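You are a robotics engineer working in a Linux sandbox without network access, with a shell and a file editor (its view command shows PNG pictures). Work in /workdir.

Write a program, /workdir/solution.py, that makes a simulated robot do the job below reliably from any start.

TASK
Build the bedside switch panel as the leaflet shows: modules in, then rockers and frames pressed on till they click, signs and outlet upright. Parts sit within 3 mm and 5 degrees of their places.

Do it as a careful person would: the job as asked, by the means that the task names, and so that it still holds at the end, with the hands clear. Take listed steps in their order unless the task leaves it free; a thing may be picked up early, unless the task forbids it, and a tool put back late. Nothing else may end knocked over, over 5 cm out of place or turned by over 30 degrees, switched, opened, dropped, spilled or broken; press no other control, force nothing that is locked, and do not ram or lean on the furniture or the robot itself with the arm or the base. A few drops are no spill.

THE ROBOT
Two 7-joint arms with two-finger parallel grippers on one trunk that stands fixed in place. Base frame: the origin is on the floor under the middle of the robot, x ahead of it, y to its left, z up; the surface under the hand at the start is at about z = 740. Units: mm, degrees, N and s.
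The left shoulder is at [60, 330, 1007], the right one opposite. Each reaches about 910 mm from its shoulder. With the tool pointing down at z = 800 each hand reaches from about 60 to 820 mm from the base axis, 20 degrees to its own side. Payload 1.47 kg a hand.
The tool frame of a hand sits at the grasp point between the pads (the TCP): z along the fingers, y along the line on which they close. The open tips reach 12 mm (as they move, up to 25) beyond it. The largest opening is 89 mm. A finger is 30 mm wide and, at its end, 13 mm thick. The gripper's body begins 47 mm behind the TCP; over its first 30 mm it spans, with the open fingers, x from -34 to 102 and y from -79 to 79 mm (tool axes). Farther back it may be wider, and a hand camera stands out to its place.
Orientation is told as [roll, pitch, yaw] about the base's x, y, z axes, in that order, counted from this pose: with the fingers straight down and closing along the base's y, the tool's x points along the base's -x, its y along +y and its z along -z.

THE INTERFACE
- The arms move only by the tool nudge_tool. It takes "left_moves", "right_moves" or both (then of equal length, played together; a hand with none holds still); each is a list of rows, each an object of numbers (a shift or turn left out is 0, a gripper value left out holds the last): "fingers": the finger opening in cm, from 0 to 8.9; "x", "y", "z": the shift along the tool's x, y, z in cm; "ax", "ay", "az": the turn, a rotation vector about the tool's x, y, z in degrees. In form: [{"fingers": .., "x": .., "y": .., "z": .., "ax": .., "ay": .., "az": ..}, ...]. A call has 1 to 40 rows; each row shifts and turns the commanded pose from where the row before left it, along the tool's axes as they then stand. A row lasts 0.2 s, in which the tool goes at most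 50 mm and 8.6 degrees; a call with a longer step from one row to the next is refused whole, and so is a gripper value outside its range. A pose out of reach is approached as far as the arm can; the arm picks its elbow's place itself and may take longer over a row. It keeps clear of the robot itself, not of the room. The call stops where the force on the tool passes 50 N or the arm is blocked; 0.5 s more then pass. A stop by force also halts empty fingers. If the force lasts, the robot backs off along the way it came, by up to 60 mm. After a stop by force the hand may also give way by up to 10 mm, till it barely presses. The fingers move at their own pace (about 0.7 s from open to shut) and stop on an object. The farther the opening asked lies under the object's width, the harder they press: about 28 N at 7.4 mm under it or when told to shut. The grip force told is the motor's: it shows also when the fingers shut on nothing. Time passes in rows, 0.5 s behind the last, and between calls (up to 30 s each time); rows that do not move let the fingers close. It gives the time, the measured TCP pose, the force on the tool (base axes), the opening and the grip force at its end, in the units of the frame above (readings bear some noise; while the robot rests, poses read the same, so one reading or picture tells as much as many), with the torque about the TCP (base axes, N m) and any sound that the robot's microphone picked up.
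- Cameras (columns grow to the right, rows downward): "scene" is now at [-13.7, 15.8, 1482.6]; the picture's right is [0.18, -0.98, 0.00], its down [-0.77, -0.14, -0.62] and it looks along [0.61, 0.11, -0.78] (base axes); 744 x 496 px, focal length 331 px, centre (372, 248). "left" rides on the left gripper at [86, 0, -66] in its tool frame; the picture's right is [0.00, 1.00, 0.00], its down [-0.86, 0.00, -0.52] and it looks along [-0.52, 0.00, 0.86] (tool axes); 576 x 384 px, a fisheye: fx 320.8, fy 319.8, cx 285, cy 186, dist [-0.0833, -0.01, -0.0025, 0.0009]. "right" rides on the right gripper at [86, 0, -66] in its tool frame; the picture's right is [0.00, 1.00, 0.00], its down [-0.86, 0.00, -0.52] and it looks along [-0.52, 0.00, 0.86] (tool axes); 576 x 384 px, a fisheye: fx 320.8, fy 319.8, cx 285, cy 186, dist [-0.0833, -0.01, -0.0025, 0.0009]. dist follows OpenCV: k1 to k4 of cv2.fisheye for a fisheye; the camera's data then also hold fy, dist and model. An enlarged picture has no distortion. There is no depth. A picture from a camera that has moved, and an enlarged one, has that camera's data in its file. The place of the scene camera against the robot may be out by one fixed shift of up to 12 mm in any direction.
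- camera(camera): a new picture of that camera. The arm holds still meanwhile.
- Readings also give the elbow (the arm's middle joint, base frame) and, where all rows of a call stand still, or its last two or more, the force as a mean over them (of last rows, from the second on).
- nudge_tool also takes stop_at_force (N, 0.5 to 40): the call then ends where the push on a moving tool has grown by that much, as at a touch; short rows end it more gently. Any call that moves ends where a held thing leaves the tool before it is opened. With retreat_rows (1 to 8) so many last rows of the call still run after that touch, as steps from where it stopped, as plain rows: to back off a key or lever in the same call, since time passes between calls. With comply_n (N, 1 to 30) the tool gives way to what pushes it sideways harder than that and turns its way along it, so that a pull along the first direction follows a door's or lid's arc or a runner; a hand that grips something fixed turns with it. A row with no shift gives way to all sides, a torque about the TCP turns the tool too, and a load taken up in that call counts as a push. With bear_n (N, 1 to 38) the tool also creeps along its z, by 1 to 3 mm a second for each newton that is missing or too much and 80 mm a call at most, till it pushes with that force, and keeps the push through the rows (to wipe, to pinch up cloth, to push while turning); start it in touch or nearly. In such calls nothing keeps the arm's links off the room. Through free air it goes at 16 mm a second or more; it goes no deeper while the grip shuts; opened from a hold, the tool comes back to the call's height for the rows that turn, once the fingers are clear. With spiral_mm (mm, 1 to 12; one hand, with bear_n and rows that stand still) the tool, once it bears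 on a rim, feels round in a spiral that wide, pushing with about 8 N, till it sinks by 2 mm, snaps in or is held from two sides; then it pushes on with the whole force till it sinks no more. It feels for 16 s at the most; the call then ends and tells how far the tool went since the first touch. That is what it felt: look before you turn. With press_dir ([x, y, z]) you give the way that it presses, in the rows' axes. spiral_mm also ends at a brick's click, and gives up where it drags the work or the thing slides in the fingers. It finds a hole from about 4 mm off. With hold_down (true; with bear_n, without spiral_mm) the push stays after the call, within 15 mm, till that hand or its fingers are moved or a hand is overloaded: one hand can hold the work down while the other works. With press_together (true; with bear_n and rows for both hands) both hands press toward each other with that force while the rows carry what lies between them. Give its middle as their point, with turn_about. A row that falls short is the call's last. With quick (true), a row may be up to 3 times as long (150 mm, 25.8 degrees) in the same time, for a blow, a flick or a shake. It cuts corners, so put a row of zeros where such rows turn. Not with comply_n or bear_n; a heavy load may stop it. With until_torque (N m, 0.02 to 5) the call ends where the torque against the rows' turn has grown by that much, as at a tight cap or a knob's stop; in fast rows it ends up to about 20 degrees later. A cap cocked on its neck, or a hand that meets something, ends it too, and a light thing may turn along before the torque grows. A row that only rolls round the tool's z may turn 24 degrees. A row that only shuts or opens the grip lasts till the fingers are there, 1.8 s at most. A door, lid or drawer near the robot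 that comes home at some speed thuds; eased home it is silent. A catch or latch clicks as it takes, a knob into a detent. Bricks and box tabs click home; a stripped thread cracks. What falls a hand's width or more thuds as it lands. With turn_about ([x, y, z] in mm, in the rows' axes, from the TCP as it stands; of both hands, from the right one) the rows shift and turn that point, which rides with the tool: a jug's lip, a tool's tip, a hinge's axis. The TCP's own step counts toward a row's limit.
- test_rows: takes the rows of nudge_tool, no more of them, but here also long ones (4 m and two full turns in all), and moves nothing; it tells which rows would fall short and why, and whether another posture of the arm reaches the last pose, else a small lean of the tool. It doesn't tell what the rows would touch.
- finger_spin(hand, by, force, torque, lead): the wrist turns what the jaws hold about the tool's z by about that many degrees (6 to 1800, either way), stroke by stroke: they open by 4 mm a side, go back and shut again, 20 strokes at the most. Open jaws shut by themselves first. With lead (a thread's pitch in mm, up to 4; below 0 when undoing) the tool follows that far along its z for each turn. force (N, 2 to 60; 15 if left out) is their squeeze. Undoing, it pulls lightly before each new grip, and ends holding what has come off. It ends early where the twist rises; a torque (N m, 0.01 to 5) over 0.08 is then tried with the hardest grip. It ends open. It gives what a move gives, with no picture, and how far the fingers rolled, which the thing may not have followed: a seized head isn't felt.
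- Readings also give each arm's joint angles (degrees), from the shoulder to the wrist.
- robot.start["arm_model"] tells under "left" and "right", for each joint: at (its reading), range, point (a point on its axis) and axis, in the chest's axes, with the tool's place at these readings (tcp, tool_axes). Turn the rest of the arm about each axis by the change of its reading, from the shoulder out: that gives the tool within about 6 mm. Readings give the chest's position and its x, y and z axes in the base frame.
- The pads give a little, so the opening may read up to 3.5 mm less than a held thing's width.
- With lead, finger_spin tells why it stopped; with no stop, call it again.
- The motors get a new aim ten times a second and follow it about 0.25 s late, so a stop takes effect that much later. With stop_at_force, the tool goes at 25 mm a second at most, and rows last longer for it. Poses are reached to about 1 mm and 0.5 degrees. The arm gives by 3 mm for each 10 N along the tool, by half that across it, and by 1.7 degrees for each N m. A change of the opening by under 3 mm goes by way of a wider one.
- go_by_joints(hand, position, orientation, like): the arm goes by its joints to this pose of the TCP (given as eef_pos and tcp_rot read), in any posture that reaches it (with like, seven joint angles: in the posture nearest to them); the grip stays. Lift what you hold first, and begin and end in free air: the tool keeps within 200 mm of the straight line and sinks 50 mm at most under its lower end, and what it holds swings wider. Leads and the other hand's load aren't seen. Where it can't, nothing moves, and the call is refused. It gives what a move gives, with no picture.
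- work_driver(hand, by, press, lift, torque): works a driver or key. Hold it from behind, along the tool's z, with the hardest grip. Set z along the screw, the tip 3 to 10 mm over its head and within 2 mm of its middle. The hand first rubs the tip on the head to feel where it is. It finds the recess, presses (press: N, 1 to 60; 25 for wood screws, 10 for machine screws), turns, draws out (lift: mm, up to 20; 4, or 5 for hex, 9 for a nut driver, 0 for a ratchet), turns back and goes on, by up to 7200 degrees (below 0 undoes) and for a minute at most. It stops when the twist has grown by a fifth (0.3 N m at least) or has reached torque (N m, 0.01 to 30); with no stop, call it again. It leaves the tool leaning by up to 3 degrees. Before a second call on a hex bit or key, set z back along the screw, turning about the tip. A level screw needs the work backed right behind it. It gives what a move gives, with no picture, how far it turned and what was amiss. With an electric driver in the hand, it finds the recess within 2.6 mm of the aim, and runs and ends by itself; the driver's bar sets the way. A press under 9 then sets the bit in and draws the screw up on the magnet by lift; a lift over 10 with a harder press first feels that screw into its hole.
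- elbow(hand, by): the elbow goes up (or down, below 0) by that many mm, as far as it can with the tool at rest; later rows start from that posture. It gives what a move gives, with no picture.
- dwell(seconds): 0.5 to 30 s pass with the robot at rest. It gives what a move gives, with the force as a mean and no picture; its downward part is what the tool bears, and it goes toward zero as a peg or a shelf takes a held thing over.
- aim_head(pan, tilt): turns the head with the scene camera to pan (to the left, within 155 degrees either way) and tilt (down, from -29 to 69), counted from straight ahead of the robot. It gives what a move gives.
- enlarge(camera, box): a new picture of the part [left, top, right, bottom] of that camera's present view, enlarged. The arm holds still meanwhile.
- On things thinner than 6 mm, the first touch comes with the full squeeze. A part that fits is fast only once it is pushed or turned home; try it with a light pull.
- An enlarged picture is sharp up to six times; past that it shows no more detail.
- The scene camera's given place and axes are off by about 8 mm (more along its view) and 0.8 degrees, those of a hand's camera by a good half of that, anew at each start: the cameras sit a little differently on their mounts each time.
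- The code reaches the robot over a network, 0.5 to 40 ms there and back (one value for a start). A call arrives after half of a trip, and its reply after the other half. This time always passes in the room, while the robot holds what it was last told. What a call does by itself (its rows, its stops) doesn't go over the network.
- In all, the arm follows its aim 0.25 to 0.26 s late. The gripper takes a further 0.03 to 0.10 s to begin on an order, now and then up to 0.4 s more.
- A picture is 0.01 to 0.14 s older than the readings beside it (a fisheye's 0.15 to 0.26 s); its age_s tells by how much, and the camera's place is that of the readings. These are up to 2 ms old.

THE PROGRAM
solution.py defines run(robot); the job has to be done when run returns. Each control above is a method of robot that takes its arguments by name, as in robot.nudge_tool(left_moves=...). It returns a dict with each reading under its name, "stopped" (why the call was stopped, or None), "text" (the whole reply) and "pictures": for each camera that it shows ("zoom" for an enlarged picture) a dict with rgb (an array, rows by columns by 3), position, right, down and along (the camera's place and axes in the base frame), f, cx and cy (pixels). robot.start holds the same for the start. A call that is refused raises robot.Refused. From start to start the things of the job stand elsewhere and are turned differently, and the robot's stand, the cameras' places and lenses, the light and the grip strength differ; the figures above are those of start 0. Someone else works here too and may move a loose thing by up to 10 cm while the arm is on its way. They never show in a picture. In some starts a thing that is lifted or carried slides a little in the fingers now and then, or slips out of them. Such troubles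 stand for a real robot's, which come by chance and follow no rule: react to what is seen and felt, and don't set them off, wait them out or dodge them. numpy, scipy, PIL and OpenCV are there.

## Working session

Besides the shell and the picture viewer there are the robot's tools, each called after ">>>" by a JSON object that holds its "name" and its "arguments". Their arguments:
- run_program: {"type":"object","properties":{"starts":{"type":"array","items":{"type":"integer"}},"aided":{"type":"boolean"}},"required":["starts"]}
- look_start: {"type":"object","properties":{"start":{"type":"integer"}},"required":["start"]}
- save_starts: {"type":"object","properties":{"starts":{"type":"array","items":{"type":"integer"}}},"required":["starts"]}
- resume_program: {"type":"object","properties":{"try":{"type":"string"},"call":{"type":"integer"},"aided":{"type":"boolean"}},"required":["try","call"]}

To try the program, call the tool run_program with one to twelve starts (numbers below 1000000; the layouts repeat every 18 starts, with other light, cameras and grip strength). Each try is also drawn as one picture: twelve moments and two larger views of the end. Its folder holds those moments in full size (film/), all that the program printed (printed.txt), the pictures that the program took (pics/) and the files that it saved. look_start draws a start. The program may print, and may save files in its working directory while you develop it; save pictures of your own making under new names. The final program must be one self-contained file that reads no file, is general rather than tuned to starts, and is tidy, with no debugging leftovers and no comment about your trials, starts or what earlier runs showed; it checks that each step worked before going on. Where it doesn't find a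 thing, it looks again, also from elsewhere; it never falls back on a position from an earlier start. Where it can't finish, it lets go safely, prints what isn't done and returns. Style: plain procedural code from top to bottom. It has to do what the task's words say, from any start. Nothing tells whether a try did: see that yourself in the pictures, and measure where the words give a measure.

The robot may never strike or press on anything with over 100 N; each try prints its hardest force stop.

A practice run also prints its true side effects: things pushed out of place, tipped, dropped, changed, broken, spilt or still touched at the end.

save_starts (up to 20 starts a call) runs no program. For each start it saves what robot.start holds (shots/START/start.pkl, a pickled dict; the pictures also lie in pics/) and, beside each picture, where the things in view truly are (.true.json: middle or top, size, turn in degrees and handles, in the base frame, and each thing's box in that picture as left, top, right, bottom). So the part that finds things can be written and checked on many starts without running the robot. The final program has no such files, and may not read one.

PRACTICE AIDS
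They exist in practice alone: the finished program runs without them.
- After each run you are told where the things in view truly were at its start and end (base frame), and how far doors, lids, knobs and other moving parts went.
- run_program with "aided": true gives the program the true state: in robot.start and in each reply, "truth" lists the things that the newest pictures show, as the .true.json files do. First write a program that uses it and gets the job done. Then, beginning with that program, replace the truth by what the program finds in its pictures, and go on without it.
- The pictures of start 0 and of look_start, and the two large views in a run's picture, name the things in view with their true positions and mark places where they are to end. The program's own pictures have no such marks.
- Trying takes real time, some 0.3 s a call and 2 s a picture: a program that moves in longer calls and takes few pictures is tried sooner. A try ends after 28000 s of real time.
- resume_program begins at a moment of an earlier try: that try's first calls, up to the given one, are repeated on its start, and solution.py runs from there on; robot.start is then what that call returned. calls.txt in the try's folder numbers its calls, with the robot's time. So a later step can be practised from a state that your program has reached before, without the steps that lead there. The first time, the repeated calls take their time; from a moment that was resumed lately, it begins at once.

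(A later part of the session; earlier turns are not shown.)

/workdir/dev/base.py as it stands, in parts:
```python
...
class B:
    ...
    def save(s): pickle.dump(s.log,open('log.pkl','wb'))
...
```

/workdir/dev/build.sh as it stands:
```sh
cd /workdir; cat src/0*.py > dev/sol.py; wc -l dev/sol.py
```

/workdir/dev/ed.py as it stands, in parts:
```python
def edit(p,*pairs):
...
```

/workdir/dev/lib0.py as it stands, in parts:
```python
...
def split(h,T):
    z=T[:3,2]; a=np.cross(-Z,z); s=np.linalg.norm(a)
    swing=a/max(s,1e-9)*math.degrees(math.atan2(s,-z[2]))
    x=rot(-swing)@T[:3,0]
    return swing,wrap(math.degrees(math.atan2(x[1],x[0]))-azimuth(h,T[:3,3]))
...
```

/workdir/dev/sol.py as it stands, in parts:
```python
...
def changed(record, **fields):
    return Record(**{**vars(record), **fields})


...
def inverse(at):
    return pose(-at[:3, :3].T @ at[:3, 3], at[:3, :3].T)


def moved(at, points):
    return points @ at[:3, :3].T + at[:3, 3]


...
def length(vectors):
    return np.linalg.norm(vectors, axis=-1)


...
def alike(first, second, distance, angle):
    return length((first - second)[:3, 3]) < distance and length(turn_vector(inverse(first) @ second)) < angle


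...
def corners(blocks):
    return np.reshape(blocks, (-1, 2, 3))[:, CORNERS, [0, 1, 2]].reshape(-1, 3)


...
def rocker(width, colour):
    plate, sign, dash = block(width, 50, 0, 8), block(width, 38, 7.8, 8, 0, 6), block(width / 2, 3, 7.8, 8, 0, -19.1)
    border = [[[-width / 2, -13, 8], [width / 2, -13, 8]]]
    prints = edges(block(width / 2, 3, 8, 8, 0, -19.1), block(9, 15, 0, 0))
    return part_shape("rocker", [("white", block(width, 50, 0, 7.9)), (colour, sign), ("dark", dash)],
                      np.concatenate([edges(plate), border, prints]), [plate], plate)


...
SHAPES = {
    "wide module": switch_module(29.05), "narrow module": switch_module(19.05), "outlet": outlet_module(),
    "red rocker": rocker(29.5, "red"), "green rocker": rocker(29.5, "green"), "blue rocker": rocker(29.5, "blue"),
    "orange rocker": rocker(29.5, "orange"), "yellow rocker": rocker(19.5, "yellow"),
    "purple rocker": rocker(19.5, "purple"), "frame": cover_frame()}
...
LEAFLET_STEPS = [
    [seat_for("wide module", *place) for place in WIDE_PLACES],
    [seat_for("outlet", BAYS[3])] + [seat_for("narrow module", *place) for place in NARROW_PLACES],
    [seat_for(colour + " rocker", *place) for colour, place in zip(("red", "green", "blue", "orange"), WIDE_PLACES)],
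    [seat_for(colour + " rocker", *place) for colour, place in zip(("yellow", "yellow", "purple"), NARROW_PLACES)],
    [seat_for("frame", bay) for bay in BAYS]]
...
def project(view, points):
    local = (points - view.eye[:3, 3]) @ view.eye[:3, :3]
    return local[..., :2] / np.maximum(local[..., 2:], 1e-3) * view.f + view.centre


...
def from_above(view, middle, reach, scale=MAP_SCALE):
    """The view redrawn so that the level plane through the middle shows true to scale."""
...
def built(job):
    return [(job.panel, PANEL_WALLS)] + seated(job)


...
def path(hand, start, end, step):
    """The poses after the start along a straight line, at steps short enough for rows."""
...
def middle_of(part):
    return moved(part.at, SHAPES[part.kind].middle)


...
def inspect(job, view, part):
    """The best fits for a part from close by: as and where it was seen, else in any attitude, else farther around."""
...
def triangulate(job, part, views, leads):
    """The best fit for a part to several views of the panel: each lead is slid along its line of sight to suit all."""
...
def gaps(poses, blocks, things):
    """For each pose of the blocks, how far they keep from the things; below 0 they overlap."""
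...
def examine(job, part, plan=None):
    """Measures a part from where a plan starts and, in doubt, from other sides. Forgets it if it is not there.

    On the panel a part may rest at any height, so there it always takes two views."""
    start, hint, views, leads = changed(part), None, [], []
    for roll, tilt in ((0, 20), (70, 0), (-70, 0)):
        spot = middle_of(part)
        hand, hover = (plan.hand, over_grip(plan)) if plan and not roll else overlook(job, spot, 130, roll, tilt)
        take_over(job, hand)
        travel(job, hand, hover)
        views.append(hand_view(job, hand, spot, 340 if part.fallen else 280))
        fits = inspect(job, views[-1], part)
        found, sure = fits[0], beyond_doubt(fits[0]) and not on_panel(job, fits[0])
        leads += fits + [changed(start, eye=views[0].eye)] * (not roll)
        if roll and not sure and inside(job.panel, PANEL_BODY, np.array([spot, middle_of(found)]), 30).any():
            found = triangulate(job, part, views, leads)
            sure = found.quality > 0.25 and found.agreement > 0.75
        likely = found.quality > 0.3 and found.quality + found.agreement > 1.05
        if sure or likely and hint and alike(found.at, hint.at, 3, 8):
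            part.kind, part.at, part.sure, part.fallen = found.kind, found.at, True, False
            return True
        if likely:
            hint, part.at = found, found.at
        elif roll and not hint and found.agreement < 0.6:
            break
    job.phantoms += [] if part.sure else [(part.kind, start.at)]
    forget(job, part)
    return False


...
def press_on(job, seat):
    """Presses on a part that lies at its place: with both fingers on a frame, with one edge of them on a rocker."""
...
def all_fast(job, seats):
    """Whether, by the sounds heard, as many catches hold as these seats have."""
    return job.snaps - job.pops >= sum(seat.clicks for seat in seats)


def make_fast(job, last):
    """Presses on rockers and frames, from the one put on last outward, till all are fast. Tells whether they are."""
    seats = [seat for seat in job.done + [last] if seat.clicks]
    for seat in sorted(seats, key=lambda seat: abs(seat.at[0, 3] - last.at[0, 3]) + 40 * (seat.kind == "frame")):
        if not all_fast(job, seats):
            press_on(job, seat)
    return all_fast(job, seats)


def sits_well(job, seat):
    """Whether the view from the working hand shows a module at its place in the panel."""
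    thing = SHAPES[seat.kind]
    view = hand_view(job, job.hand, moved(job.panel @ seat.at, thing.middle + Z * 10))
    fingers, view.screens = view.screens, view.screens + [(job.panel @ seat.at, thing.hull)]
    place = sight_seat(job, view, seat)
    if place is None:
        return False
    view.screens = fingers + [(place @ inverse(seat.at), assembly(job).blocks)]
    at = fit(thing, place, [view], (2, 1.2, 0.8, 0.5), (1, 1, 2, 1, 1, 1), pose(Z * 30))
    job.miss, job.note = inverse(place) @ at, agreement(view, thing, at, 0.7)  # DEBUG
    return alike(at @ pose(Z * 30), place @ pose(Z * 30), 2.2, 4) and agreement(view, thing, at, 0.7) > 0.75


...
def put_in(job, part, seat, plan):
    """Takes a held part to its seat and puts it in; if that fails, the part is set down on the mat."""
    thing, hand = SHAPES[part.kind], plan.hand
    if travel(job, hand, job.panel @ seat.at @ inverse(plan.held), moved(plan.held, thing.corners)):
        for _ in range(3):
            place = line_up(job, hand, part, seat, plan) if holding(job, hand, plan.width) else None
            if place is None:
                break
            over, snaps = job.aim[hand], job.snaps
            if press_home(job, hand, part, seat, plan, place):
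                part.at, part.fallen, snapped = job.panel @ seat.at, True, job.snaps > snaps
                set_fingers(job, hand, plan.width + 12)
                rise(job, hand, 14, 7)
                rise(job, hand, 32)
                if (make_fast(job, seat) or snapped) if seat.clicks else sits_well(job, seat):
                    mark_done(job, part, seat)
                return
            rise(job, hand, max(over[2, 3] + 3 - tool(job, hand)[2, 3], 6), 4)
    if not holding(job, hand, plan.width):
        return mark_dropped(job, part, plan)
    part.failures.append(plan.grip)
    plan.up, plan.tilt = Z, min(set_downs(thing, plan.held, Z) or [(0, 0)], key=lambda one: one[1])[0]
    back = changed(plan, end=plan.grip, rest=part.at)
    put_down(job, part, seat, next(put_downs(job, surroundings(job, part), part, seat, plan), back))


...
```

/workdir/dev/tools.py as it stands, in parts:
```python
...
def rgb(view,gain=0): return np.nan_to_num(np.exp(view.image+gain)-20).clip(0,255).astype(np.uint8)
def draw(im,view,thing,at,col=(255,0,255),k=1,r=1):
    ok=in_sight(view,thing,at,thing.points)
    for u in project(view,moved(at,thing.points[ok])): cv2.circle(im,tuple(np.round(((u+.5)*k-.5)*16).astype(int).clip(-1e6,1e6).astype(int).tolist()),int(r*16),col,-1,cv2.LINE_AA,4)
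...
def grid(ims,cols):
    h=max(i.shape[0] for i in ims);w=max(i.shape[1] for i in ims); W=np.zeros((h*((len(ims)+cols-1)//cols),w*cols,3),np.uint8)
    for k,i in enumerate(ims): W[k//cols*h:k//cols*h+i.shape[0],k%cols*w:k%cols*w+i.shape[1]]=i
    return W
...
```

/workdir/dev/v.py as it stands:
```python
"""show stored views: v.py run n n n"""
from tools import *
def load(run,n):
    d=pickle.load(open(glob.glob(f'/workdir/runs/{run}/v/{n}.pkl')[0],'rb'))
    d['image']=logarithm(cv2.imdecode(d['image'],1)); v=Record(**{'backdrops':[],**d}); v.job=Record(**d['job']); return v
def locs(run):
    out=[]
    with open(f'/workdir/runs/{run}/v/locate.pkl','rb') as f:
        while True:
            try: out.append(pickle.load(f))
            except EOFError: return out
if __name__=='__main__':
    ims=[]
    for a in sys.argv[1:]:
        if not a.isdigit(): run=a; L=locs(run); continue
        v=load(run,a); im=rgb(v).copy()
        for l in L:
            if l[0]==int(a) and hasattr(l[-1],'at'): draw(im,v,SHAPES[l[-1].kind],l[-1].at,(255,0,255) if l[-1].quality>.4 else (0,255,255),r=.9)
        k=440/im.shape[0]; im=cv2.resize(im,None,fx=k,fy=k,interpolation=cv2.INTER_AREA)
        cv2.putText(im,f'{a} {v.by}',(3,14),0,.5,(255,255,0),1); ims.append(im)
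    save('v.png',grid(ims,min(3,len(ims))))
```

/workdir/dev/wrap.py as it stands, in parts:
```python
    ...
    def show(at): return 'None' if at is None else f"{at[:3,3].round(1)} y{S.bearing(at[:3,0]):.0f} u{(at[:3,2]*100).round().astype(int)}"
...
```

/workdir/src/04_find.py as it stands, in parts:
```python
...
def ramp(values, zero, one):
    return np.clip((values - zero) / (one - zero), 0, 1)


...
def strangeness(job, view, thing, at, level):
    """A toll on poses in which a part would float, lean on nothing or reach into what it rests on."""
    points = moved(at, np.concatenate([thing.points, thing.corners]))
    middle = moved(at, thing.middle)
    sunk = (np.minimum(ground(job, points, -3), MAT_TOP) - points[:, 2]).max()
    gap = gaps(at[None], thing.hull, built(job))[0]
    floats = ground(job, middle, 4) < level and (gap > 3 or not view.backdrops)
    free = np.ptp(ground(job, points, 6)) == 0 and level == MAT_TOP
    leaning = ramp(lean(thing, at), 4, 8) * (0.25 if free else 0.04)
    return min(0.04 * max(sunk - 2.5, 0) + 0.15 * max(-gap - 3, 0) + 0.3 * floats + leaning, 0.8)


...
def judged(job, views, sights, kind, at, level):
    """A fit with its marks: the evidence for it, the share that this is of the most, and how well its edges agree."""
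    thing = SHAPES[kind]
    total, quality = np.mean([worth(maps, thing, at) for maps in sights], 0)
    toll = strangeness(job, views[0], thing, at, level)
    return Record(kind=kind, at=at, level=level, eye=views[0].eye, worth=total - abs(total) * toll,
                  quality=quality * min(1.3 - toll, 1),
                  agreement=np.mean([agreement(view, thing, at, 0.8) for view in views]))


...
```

```bash
cd /workdir; awk '$1>1270' runs/031_start61/log.txt | head -40 | cut -c1-210; echo; awk '$1>1095 && $1<1170' runs/031_start64/log.txt | cut -c1-210; grep "== END" runs/031_start61/log.txt | cut -c1-100 | tail -20
```

```text
1270.5 c774   locate v 114 frame 1 reach 14 -> frame [429.3  45.4 778.5] y90 u[  0   0 100] q0.50 a0.99 1.9s
1270.5 c774 NOTE stereo 2 v 114 [429.4  45.5 778.8] y90 u[  0   0 100] q0.54 a0.99 3.0s
1270.5 c774  examine True frame [429.4  45.5 778.8] y90 u[  0   0 100] moved [-0.4 -0.   0.2]
1270.5 c774  plan frame left w86/89  roll127 tilt-0 -> roll128 tilt0 SEAT 0.3s
1280.3 c778    lower left -0.2 xy [0.1 0.4]
1283.8 c782    lower left 0.3 xy [-0.1 -0.4]
1284.8 c783  take True off [-0.1  0.   0.3] op 85.9
1287.5 c787   held v 115 [ 0.8  0.1 -0.2] r[-0.9  0.1 -0.1] q0.60 in tool [-0.7  0.3 15.3]
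1287.5 c787   seat [0.2 0.1 0. ] r[0. 0. 0.] a0.98 MISS [ 0.4  0.1 45.6] r[-1.  -0.1 -0.4]
1290.8 c789    lower left -0.0 xy [-1.1 -0.3]
1294.8 c795   held v 116 [ 0.1 -0.   0. ] r[-0.3 -0.1 -0.1] q0.60 in tool [-0.7  0.4 15.3]
1294.8 c795   seat [-0.3  0.1  0. ] r[ 0.   0.  -0.1] a0.98 MISS [ 0.1 -0.  17.6] r[-0.3 -0.2  0.1]
1299.3 c796    lower left 2.2 xy [ 0.2 -0.1]
1299.3 c796   press True [0.5 0.6 0.1] r[-0.3 -0.4  0.1]
1309.1 c804     nudge_tool ['stopped in row 10 (left hand): TOUCH'] F [-0.3, -0.4, 0.4] op 0.1
1309.1 c804    lower left 2.7 xy [-0.2 -0. ]
1310.3 c805 NOTE bear10
1311.9 c807 NOTE press_on yellow rocker 0
1318.8 c812     nudge_tool ['stopped in row 10 (left hand): TOUCH'] F [0.4, -0.5, 0.6] op 0.2
1318.8 c812    lower left 2.9 xy [-0.1 -0.6]
1319.9 c813 NOTE bear10
1321.6 c815 NOTE press_on purple rocker 0
1328.5 c820     nudge_tool ['stopped in row 10 (left hand): TOUCH'] F [0.2, -0.6, 0.9] op 0.0
1328.5 c820    lower left 2.8 xy [ 0.4 -0.2]
1329.6 c821 NOTE bear10
1331.3 c823 NOTE press_on yellow rocker 0
1338.5 c828     nudge_tool ['heard: snap', 'stopped in row 10 (left hand): TOUCH'] F [-0.5, -0.2, 0.8] op 58.4
1338.5 c828    lower left 2.8 xy [ 0.1 -0.2]
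1339.4 c829 NOTE press_on frame 1
1339.4 c829 == END frame True real 2379 cpu 484
1339.4 c829 == FILL frame 133.5
1339.4 c829  plan frame right w86/89  roll-104 tilt0 -> roll-128 tilt0 SEAT 0.2s
1351.6 c838   locate v 117 frame 1 reach 14 -> frame [ 619.8 -294.1  749.3] y80 u[  0   0 100] q0.79 a0.97 1.9s
1351.6 c838  examine True frame [ 619.8 -294.1  749.3] y80 u[  0   0 100] moved [ 0.1 -0.2 -1.3]
1351.6 c838  plan frame right w86/89  roll-103 tilt-0 -> roll-128 tilt0 SEAT 0.2s
1357.3 c841    lower left -0.3 xy [-0.9 -0.3]
1359.2 c843    lower left -0.0 xy [-0.4 -0.5]
1360.1 c844  take True off [ 0.3 -0.4  1.3] op 85.9
1366.1 c849   held v 118 [-0.5  0.6 -0.1] r[ 0.2 -0.1 -0.2] q0.66 in tool [-1.1  0.  16.4]
1366.1 c849   seat [ 1.3 -0.1  0. ] r[0. 0. 0.] a0.92 MISS [-1.5  0.7 44.5] r[ 0.1 -0.1 -0.1]

1098.9 c627   locate v 91 yellow rocker 2 reach 14 -> yellow rocker [429.8  64.9 787. ] y-90 u[ -1   0 100] q0.24 a0.96 2.9s
1098.9 c627   locate v 91 yellow rocker 2 reach 14 -> yellow rocker [429.8  64.9 787. ] y-90 u[ -1   0 100] q0.24 a0.96 7.8s
1098.9 c627   locate v 91 yellow rocker 1 reach 80 -> yellow rocker [505.3  90.4 788.6] y132 u[  7   7 -99] q0.15 a0.32 11.7s
1098.9 c627   locate v 91 yellow rocker 1 reach 80 -> yellow rocker [430.   65.1 787.4] y-90 u[ -2  -1 100] q0.30 a0.96 12.1s
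1098.9 c627 NOTE doubt yellow rocker v 91
1098.9 c627 NOTE stereo 2 v 91 [430.4  65.2 788.2] y-90 u[ -4   0 100] q0.38 a0.97 4.0s
1098.9 c627  examine True yellow rocker [430.4  65.2 788.2] y-90 u[ -4   0 100] moved [ 0.3 -0.1  0.9]
1098.9 c627  plan yellow rocker left w50/62  roll125 tilt-0 -> roll125 tilt0 SEAT 0.2s
1133.8 c631    lower left -0.1 xy [-0.  -0.2]
1135.4 c632  take True off [-0.1 -0.2 -0.1] op 50.4
1138.4 c636   held v 92 [-0.9  0.9 -0. ] r[-0.7  1.1  1. ] q0.74 in tool [-8.   0.7 24.5]
1138.4 c636   seat [ 0.1  0.3 -0. ] r[0. 0. 0.] a0.97 MISS [-0.8  0.5 31. ] r[-0.6  1.1  0.9]
1141.6 c638    lower left 0.6 xy [ 0.8 -0.4]
1144.1 c642   held v 93 [ 0.2 -0.1 -0. ] r[ 0.1  0.3 -0.9] q0.63 in tool [-8.2  0.6 24.6]
1144.1 c642   seat [ 0.1 -0.1 -0. ] r[0. 0. 0.] a0.97 MISS [ 0. -0.  6.] r[ 0.   0.4 -1. ]
1147.0 c643     nudge_tool ['heard: pop, snap', 'stopped in row 6 (left hand): TOUCH'] F [-0.3, 1.2, 1.4] op 50.4
1147.0 c643 NOTE stopped in row 6 (left hand): TOUCH
1147.0 c643    lower left 3.7 xy [0.2 0.7]
1147.0 c643   press True [-0.6  0.2  1.1] r[ 0.   0.5 -1. ]
1157.0 c651     nudge_tool ['stopped in row 10 (left hand): TOUCH'] F [-0.4, -0.2, 0.5] op 0.1
1157.0 c651    lower left 3.0 xy [ 0.5 -0.3]
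1158.1 c652 NOTE bear10
1159.7 c654 NOTE press_on yellow rocker 0
1166.5 c659     nudge_tool ['heard: snap', 'stopped in row 10 (left hand): TOUCH'] F [0.2, 0.8, 0.8] op 0.0
1166.5 c659    lower left 2.7 xy [ 0.2 -0.5]
1167.5 c660 NOTE press_on yellow rocker 1
1167.5 c660 == END yellow rocker True real 2089 cpu 454
1167.5 c660 == FILL purple rocker 64.8
1167.5 c660  plan purple rocker left w50/62  roll117 tilt0 -> roll131 tilt0 SEAT 0.2s
 121.3 c83 == END wide module True real 199 cpu 35
 150.0 c106 == END wide module True real 254 cpu 41
 184.8 c135 == END wide module True real 311 cpu 45
 297.7 c192 == END wide module True real 520 cpu 101
 345.8 c230 == END outlet True real 607 cpu 108
 384.6 c264 == END narrow module True real 692 cpu 115
 514.4 c331 == END narrow module True real 925 cpu 174
 548.9 c358 == END narrow module True real 1006 cpu 180
 664.3 c399 == END red rocker True real 1239 cpu 255
 705.1 c436 == END green rocker True real 1315 cpu 264
 743.6 c465 == END blue rocker True real 1382 cpu 274
 784.4 c495 == END orange rocker True real 1454 cpu 283
 851.9 c543 == END yellow rocker True real 1561 cpu 294
 889.4 c571 == END yellow rocker True real 1625 cpu 301
 945.8 c617 == END purple rocker True real 1718 cpu 309
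 986.4 c653 == END frame True real 1785 cpu 313
1019.6 c682 == END frame True real 1838 cpu 317
1339.4 c829 == END frame True real 2379 cpu 484
1389.5 c870 == END frame True real 2462 cpu 490
```

```bash
cd /workdir/dev; cat > t48.py <<'E'
"""re-run examine on stored views: t48.py run n,n[,n][:kind] ..."""
from v import *
import sol
cv2.setNumThreads(1)
def redo(run,ns,kind=None,add=False):
    vs=[load(run,n) for n in ns]; job=vs[0].job; job.readings={}
    part=min(job.loose,key=lambda p:length(middle_of(p)-vs[0].spot))
    for p in job.loose: p.sure=True
    if add:
        seat=min((s for st in LEAFLET_STEPS for s in st if s.kind==part.kind and not any(s.kind==d.kind and alike(s.at,d.at,1,1) for d in job.done)),key=lambda s:length(((job.panel@s.at)-part.at)[:3,3])); job.done.append(seat)
    if kind: part.kind=kind
    part.fallen=True; leads=[changed(part,eye=vs[0].eye)]; t=time.process_time()
    for v in vs: leads+=inspect(job,v,part)
    r=triangulate(job,part,vs,leads)
    print(run,ns,part.kind,'ADD'*add,middle_of(r).round(1),show(r.at).split('yaw')[1],f'w{r.worth:.0f} q{r.quality:.2f} a{r.agreement:.2f} gap{gaps(r.at[None],SHAPES[r.kind].hull,built(job))[0]:.1f} {time.process_time()-t:.0f}s',flush=True)
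    return vs,r
if __name__=='__main__':
    ims=[]
    for a in sys.argv[1:]:
        if '_' in a: run=a; continue
        ns,_,kind=a.partition(':'); vs,r=redo(run,[int(n) for n in ns.split(',')],kind.replace('-',' ').strip('+') or None,kind.endswith('+'))
        for v in vs:
            im=rgb(v).copy(); v.screens=[]; draw(im,v,SHAPES[r.kind],r.at,r=1.1); ims.append(cv2.resize(im,(400,400),interpolation=cv2.INTER_AREA))
    save(f'v{os.getpid()%2 if 0 else ""}.png',grid(ims,4))
E
sed -i 's/f.v{os.getpid()%2 if 0 else ""}.png./"v.png"/' t48.py
(python3 t48.py 031_start64 95,96:+ 95,96:yellow-rocker+ 88,89:+ 108,109:+ > /tmp/o1 2>&1 &) ; python3 t48.py 031_start61 63,64:+ 101,102:+ 101,102:narrow-module+ 101,102:yellow-rocker+; sleep 20; cat /tmp/o1
```

```text
031_start61 [63, 64] red rocker ADD [375.7 323.  761.6]  -176.5 up [ 0.89  0.   -0.46] w47 q0.39 a0.58 gap8.8 52s
031_start61 [101, 102] frame ADD [430.   45.6 784.9]  -90.7 up [0.   0.01 1.  ] w38 q0.17 a1.00 gap-11.3 46s
031_start61 [101, 102] narrow module ADD [326.   46.7 781.8]  -147.3 up [-0.54  0.84 -0.05] w2 q0.01 a0.37 gap27.4 61s
031_start61 [101, 102] yellow rocker ADD [508.4  48.8 763.7]  -131.9 up [ 0.57 -0.81  0.1 ] w8 q0.04 a0.27 gap-4.6 69s
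031_start64 [95, 96] purple rocker ADD [430.   24.9 790. ]  -90.5 up [ 0.03 -0.04  1.  ] w1 q0.02 a0.91 gap-9.0 51s
031_start64 [95, 96] yellow rocker ADD [428.4   8.9 750.2]  157.2 up [ 0.   -1.   -0.01] w0 q0.00 a0.00 gap-10.4 62s
031_start64 [88, 89] yellow rocker ADD [429.7  65.5 790.6]  -90.0 up [-0.01 -0.01  1.  ] w7 q0.08 a0.96 gap-7.8 69s
031_start64 [108, 109] frame ADD [430.4 134.2 785.4]  91.2 up [-0.01 -0.    1.  ] w38 q0.16 a0.94 gap-11.2 56s
```

```bash
cd /workdir/dev; cat > /tmp/a.py <<'E'
import sys; sys.path.insert(0,'/workdir/dev')
from v import *
ims=[]
for run in ('025_start39','025_start42','025_start46','025_start48','025_start51','030_start56'):
    ns=sorted(int(p.split('/')[-1][:-4]) for p in glob.glob(f'/workdir/runs/{run}/v/[0-9]*.pkl'))
    v=load(run,1); job=load(run,14).job
    v.eye=v.eye@inverse(v.job.mount['scene'])@job.mount['scene']
    a=from_above(v,job.mat[:3,3]-Z*10,(420,720),0.45); im=rgb(a).copy()
    for b,c in ((TABLE_AREA,(255,0,255)),(MAT_BODY*[1,1,0]-Z*10,(0,255,255))):
        cv2.polylines(im,[cv2.convexHull(project(a,moved(job.mat,corners(b))).astype(np.int32))],True,c,1)
    ims.append(np.rot90(im).copy()); print(run,show(job.mat),show(job.panel))
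save('v.png',grid(ims,2))
E
python3 /tmp/a.py
```

```text
025_start39 [513.   90.5 750. ] yaw -89.5 up [ 0. -0.  1.] [431.4  90.3 778. ] yaw -89.5 up [0. 0. 1.]
025_start42 [412.6 -61.2 750. ] yaw -89.9 up [0. 0. 1.] [329.9 -61.2 778. ] yaw -90.0 up [0. 0. 1.]
025_start46 [512.7  90.  750. ] yaw -89.9 up [ 0. -0.  1.] [430.3  89.4 778. ] yaw -89.9 up [0. 0. 1.]
025_start48 [612.3 -10.6 750. ] yaw -89.9 up [-0.  0.  1.] [530.1 -10.  778. ] yaw -90.0 up [0. 0. 1.]
025_start51 [512.5 139.6 750. ] yaw -90.1 up [ 0. -0.  1.] [430.  139.6 778. ] yaw -90.2 up [0. 0. 1.]
030_start56 [411.9 -62.  750. ] yaw -90.5 up [0. 0. 1.] [328.3 -60.3 778. ] yaw -90.6 up [0. 0. 1.]
```

View /workdir/pics/v.png

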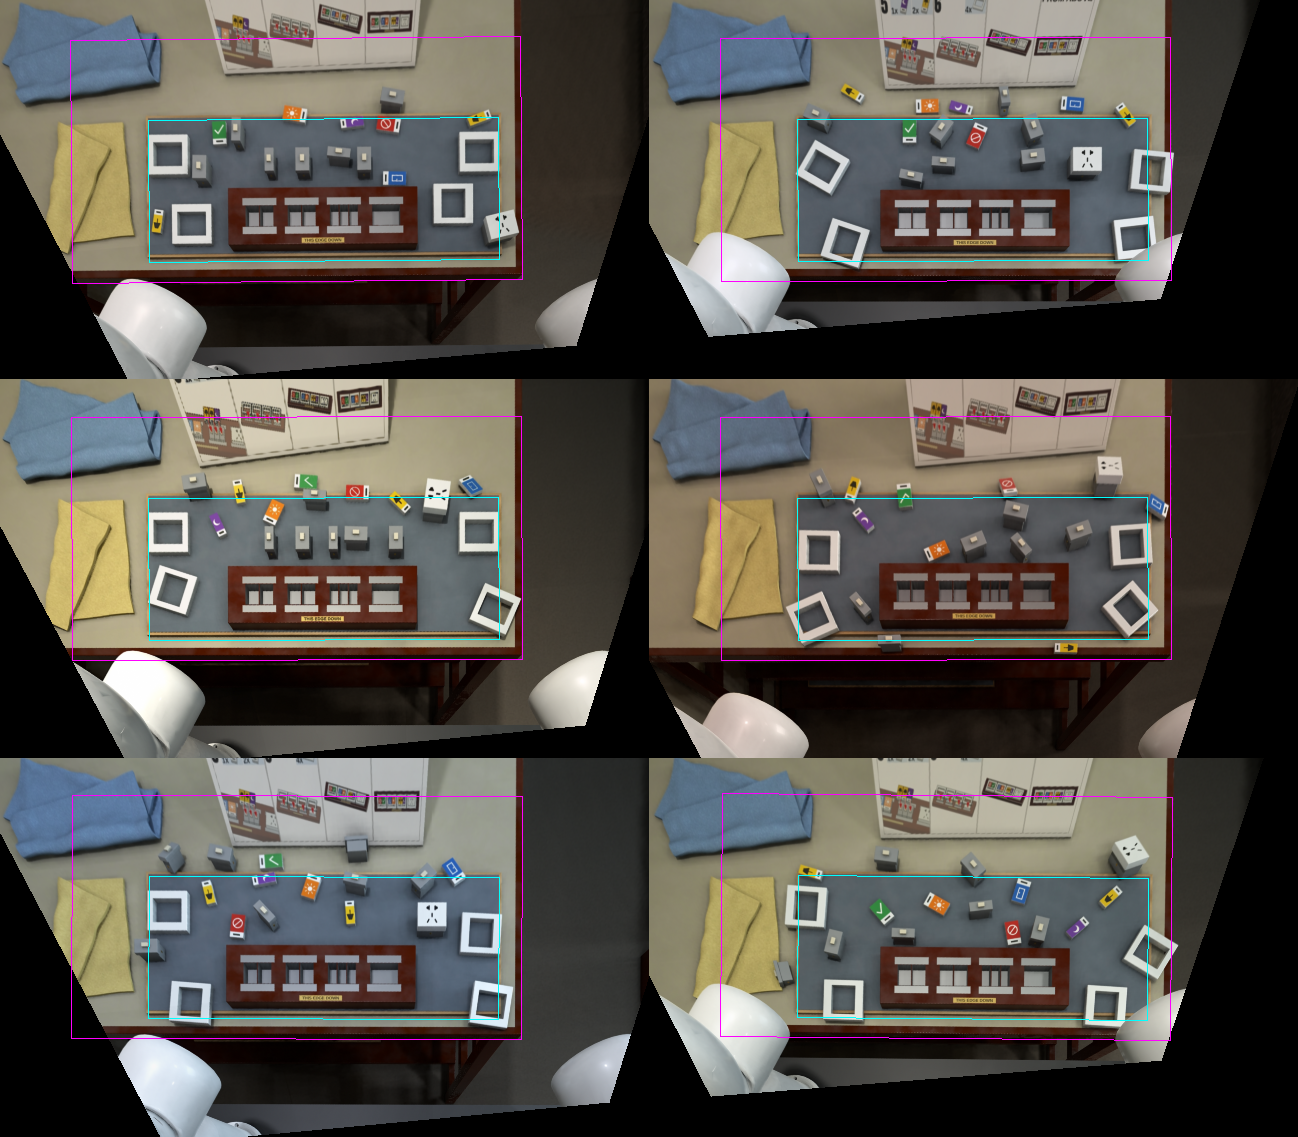

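```bash
cd /workdir; cat > /tmp/e.py <<'E'
import sys; sys.path.insert(0,'/workdir/dev')
from ed import edit
edit('src/04_find.py',
"return min(0.04 * max(sunk - 2.5, 0) + 0.15 * max(-gap - 3, 0) + 0.3 * floats + leaning, 0.8)",
"return 0.04 * max(sunk - 2.5, 0) + 0.15 * max(-gap - 3, 0) + 0.3 * floats + leaning",
"""worth=total - abs(total) * toll,
                  quality=quality * min(1.3 - toll, 1),""","""worth=total - abs(total) * min(toll, 0.8),
                  quality=quality * ramp(toll, 1.3, 0.3),""")
edit('src/08_handle.py',
"found.quality > 0.25 and found.agreement > 0.75","found.quality > 0.18 and found.agreement > 0.75",
('def make_fast(','def sits_well('),'''def make_fast(job, last, snapped):
    """Presses on rockers and frames, from the one put on last outward, till all are fast. Tells whether they are.

    If that one has snapped in, what is loose is most likely a rocker."""
    def remoteness(seat):
        return abs(seat.at[0, 3] - last.at[0, 3]) + 40 * (snapped and seat.kind == "frame")

    seats = [seat for seat in job.done + [last] if seat.clicks]
    for seat in sorted(seats, key=remoteness):
        if not all_fast(job, seats):
            press_on(job, seat)
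    return all_fast(job, seats)


''',
"(make_fast(job, seat) or snapped)","(make_fast(job, seat, snapped) or snapped)")
E
python3 /tmp/e.py; sh dev/build.sh; awk 'length>120' dev/sol.py; echo "0 0" > dev/drop.txt
```

```text
2014 dev/sol.py
```

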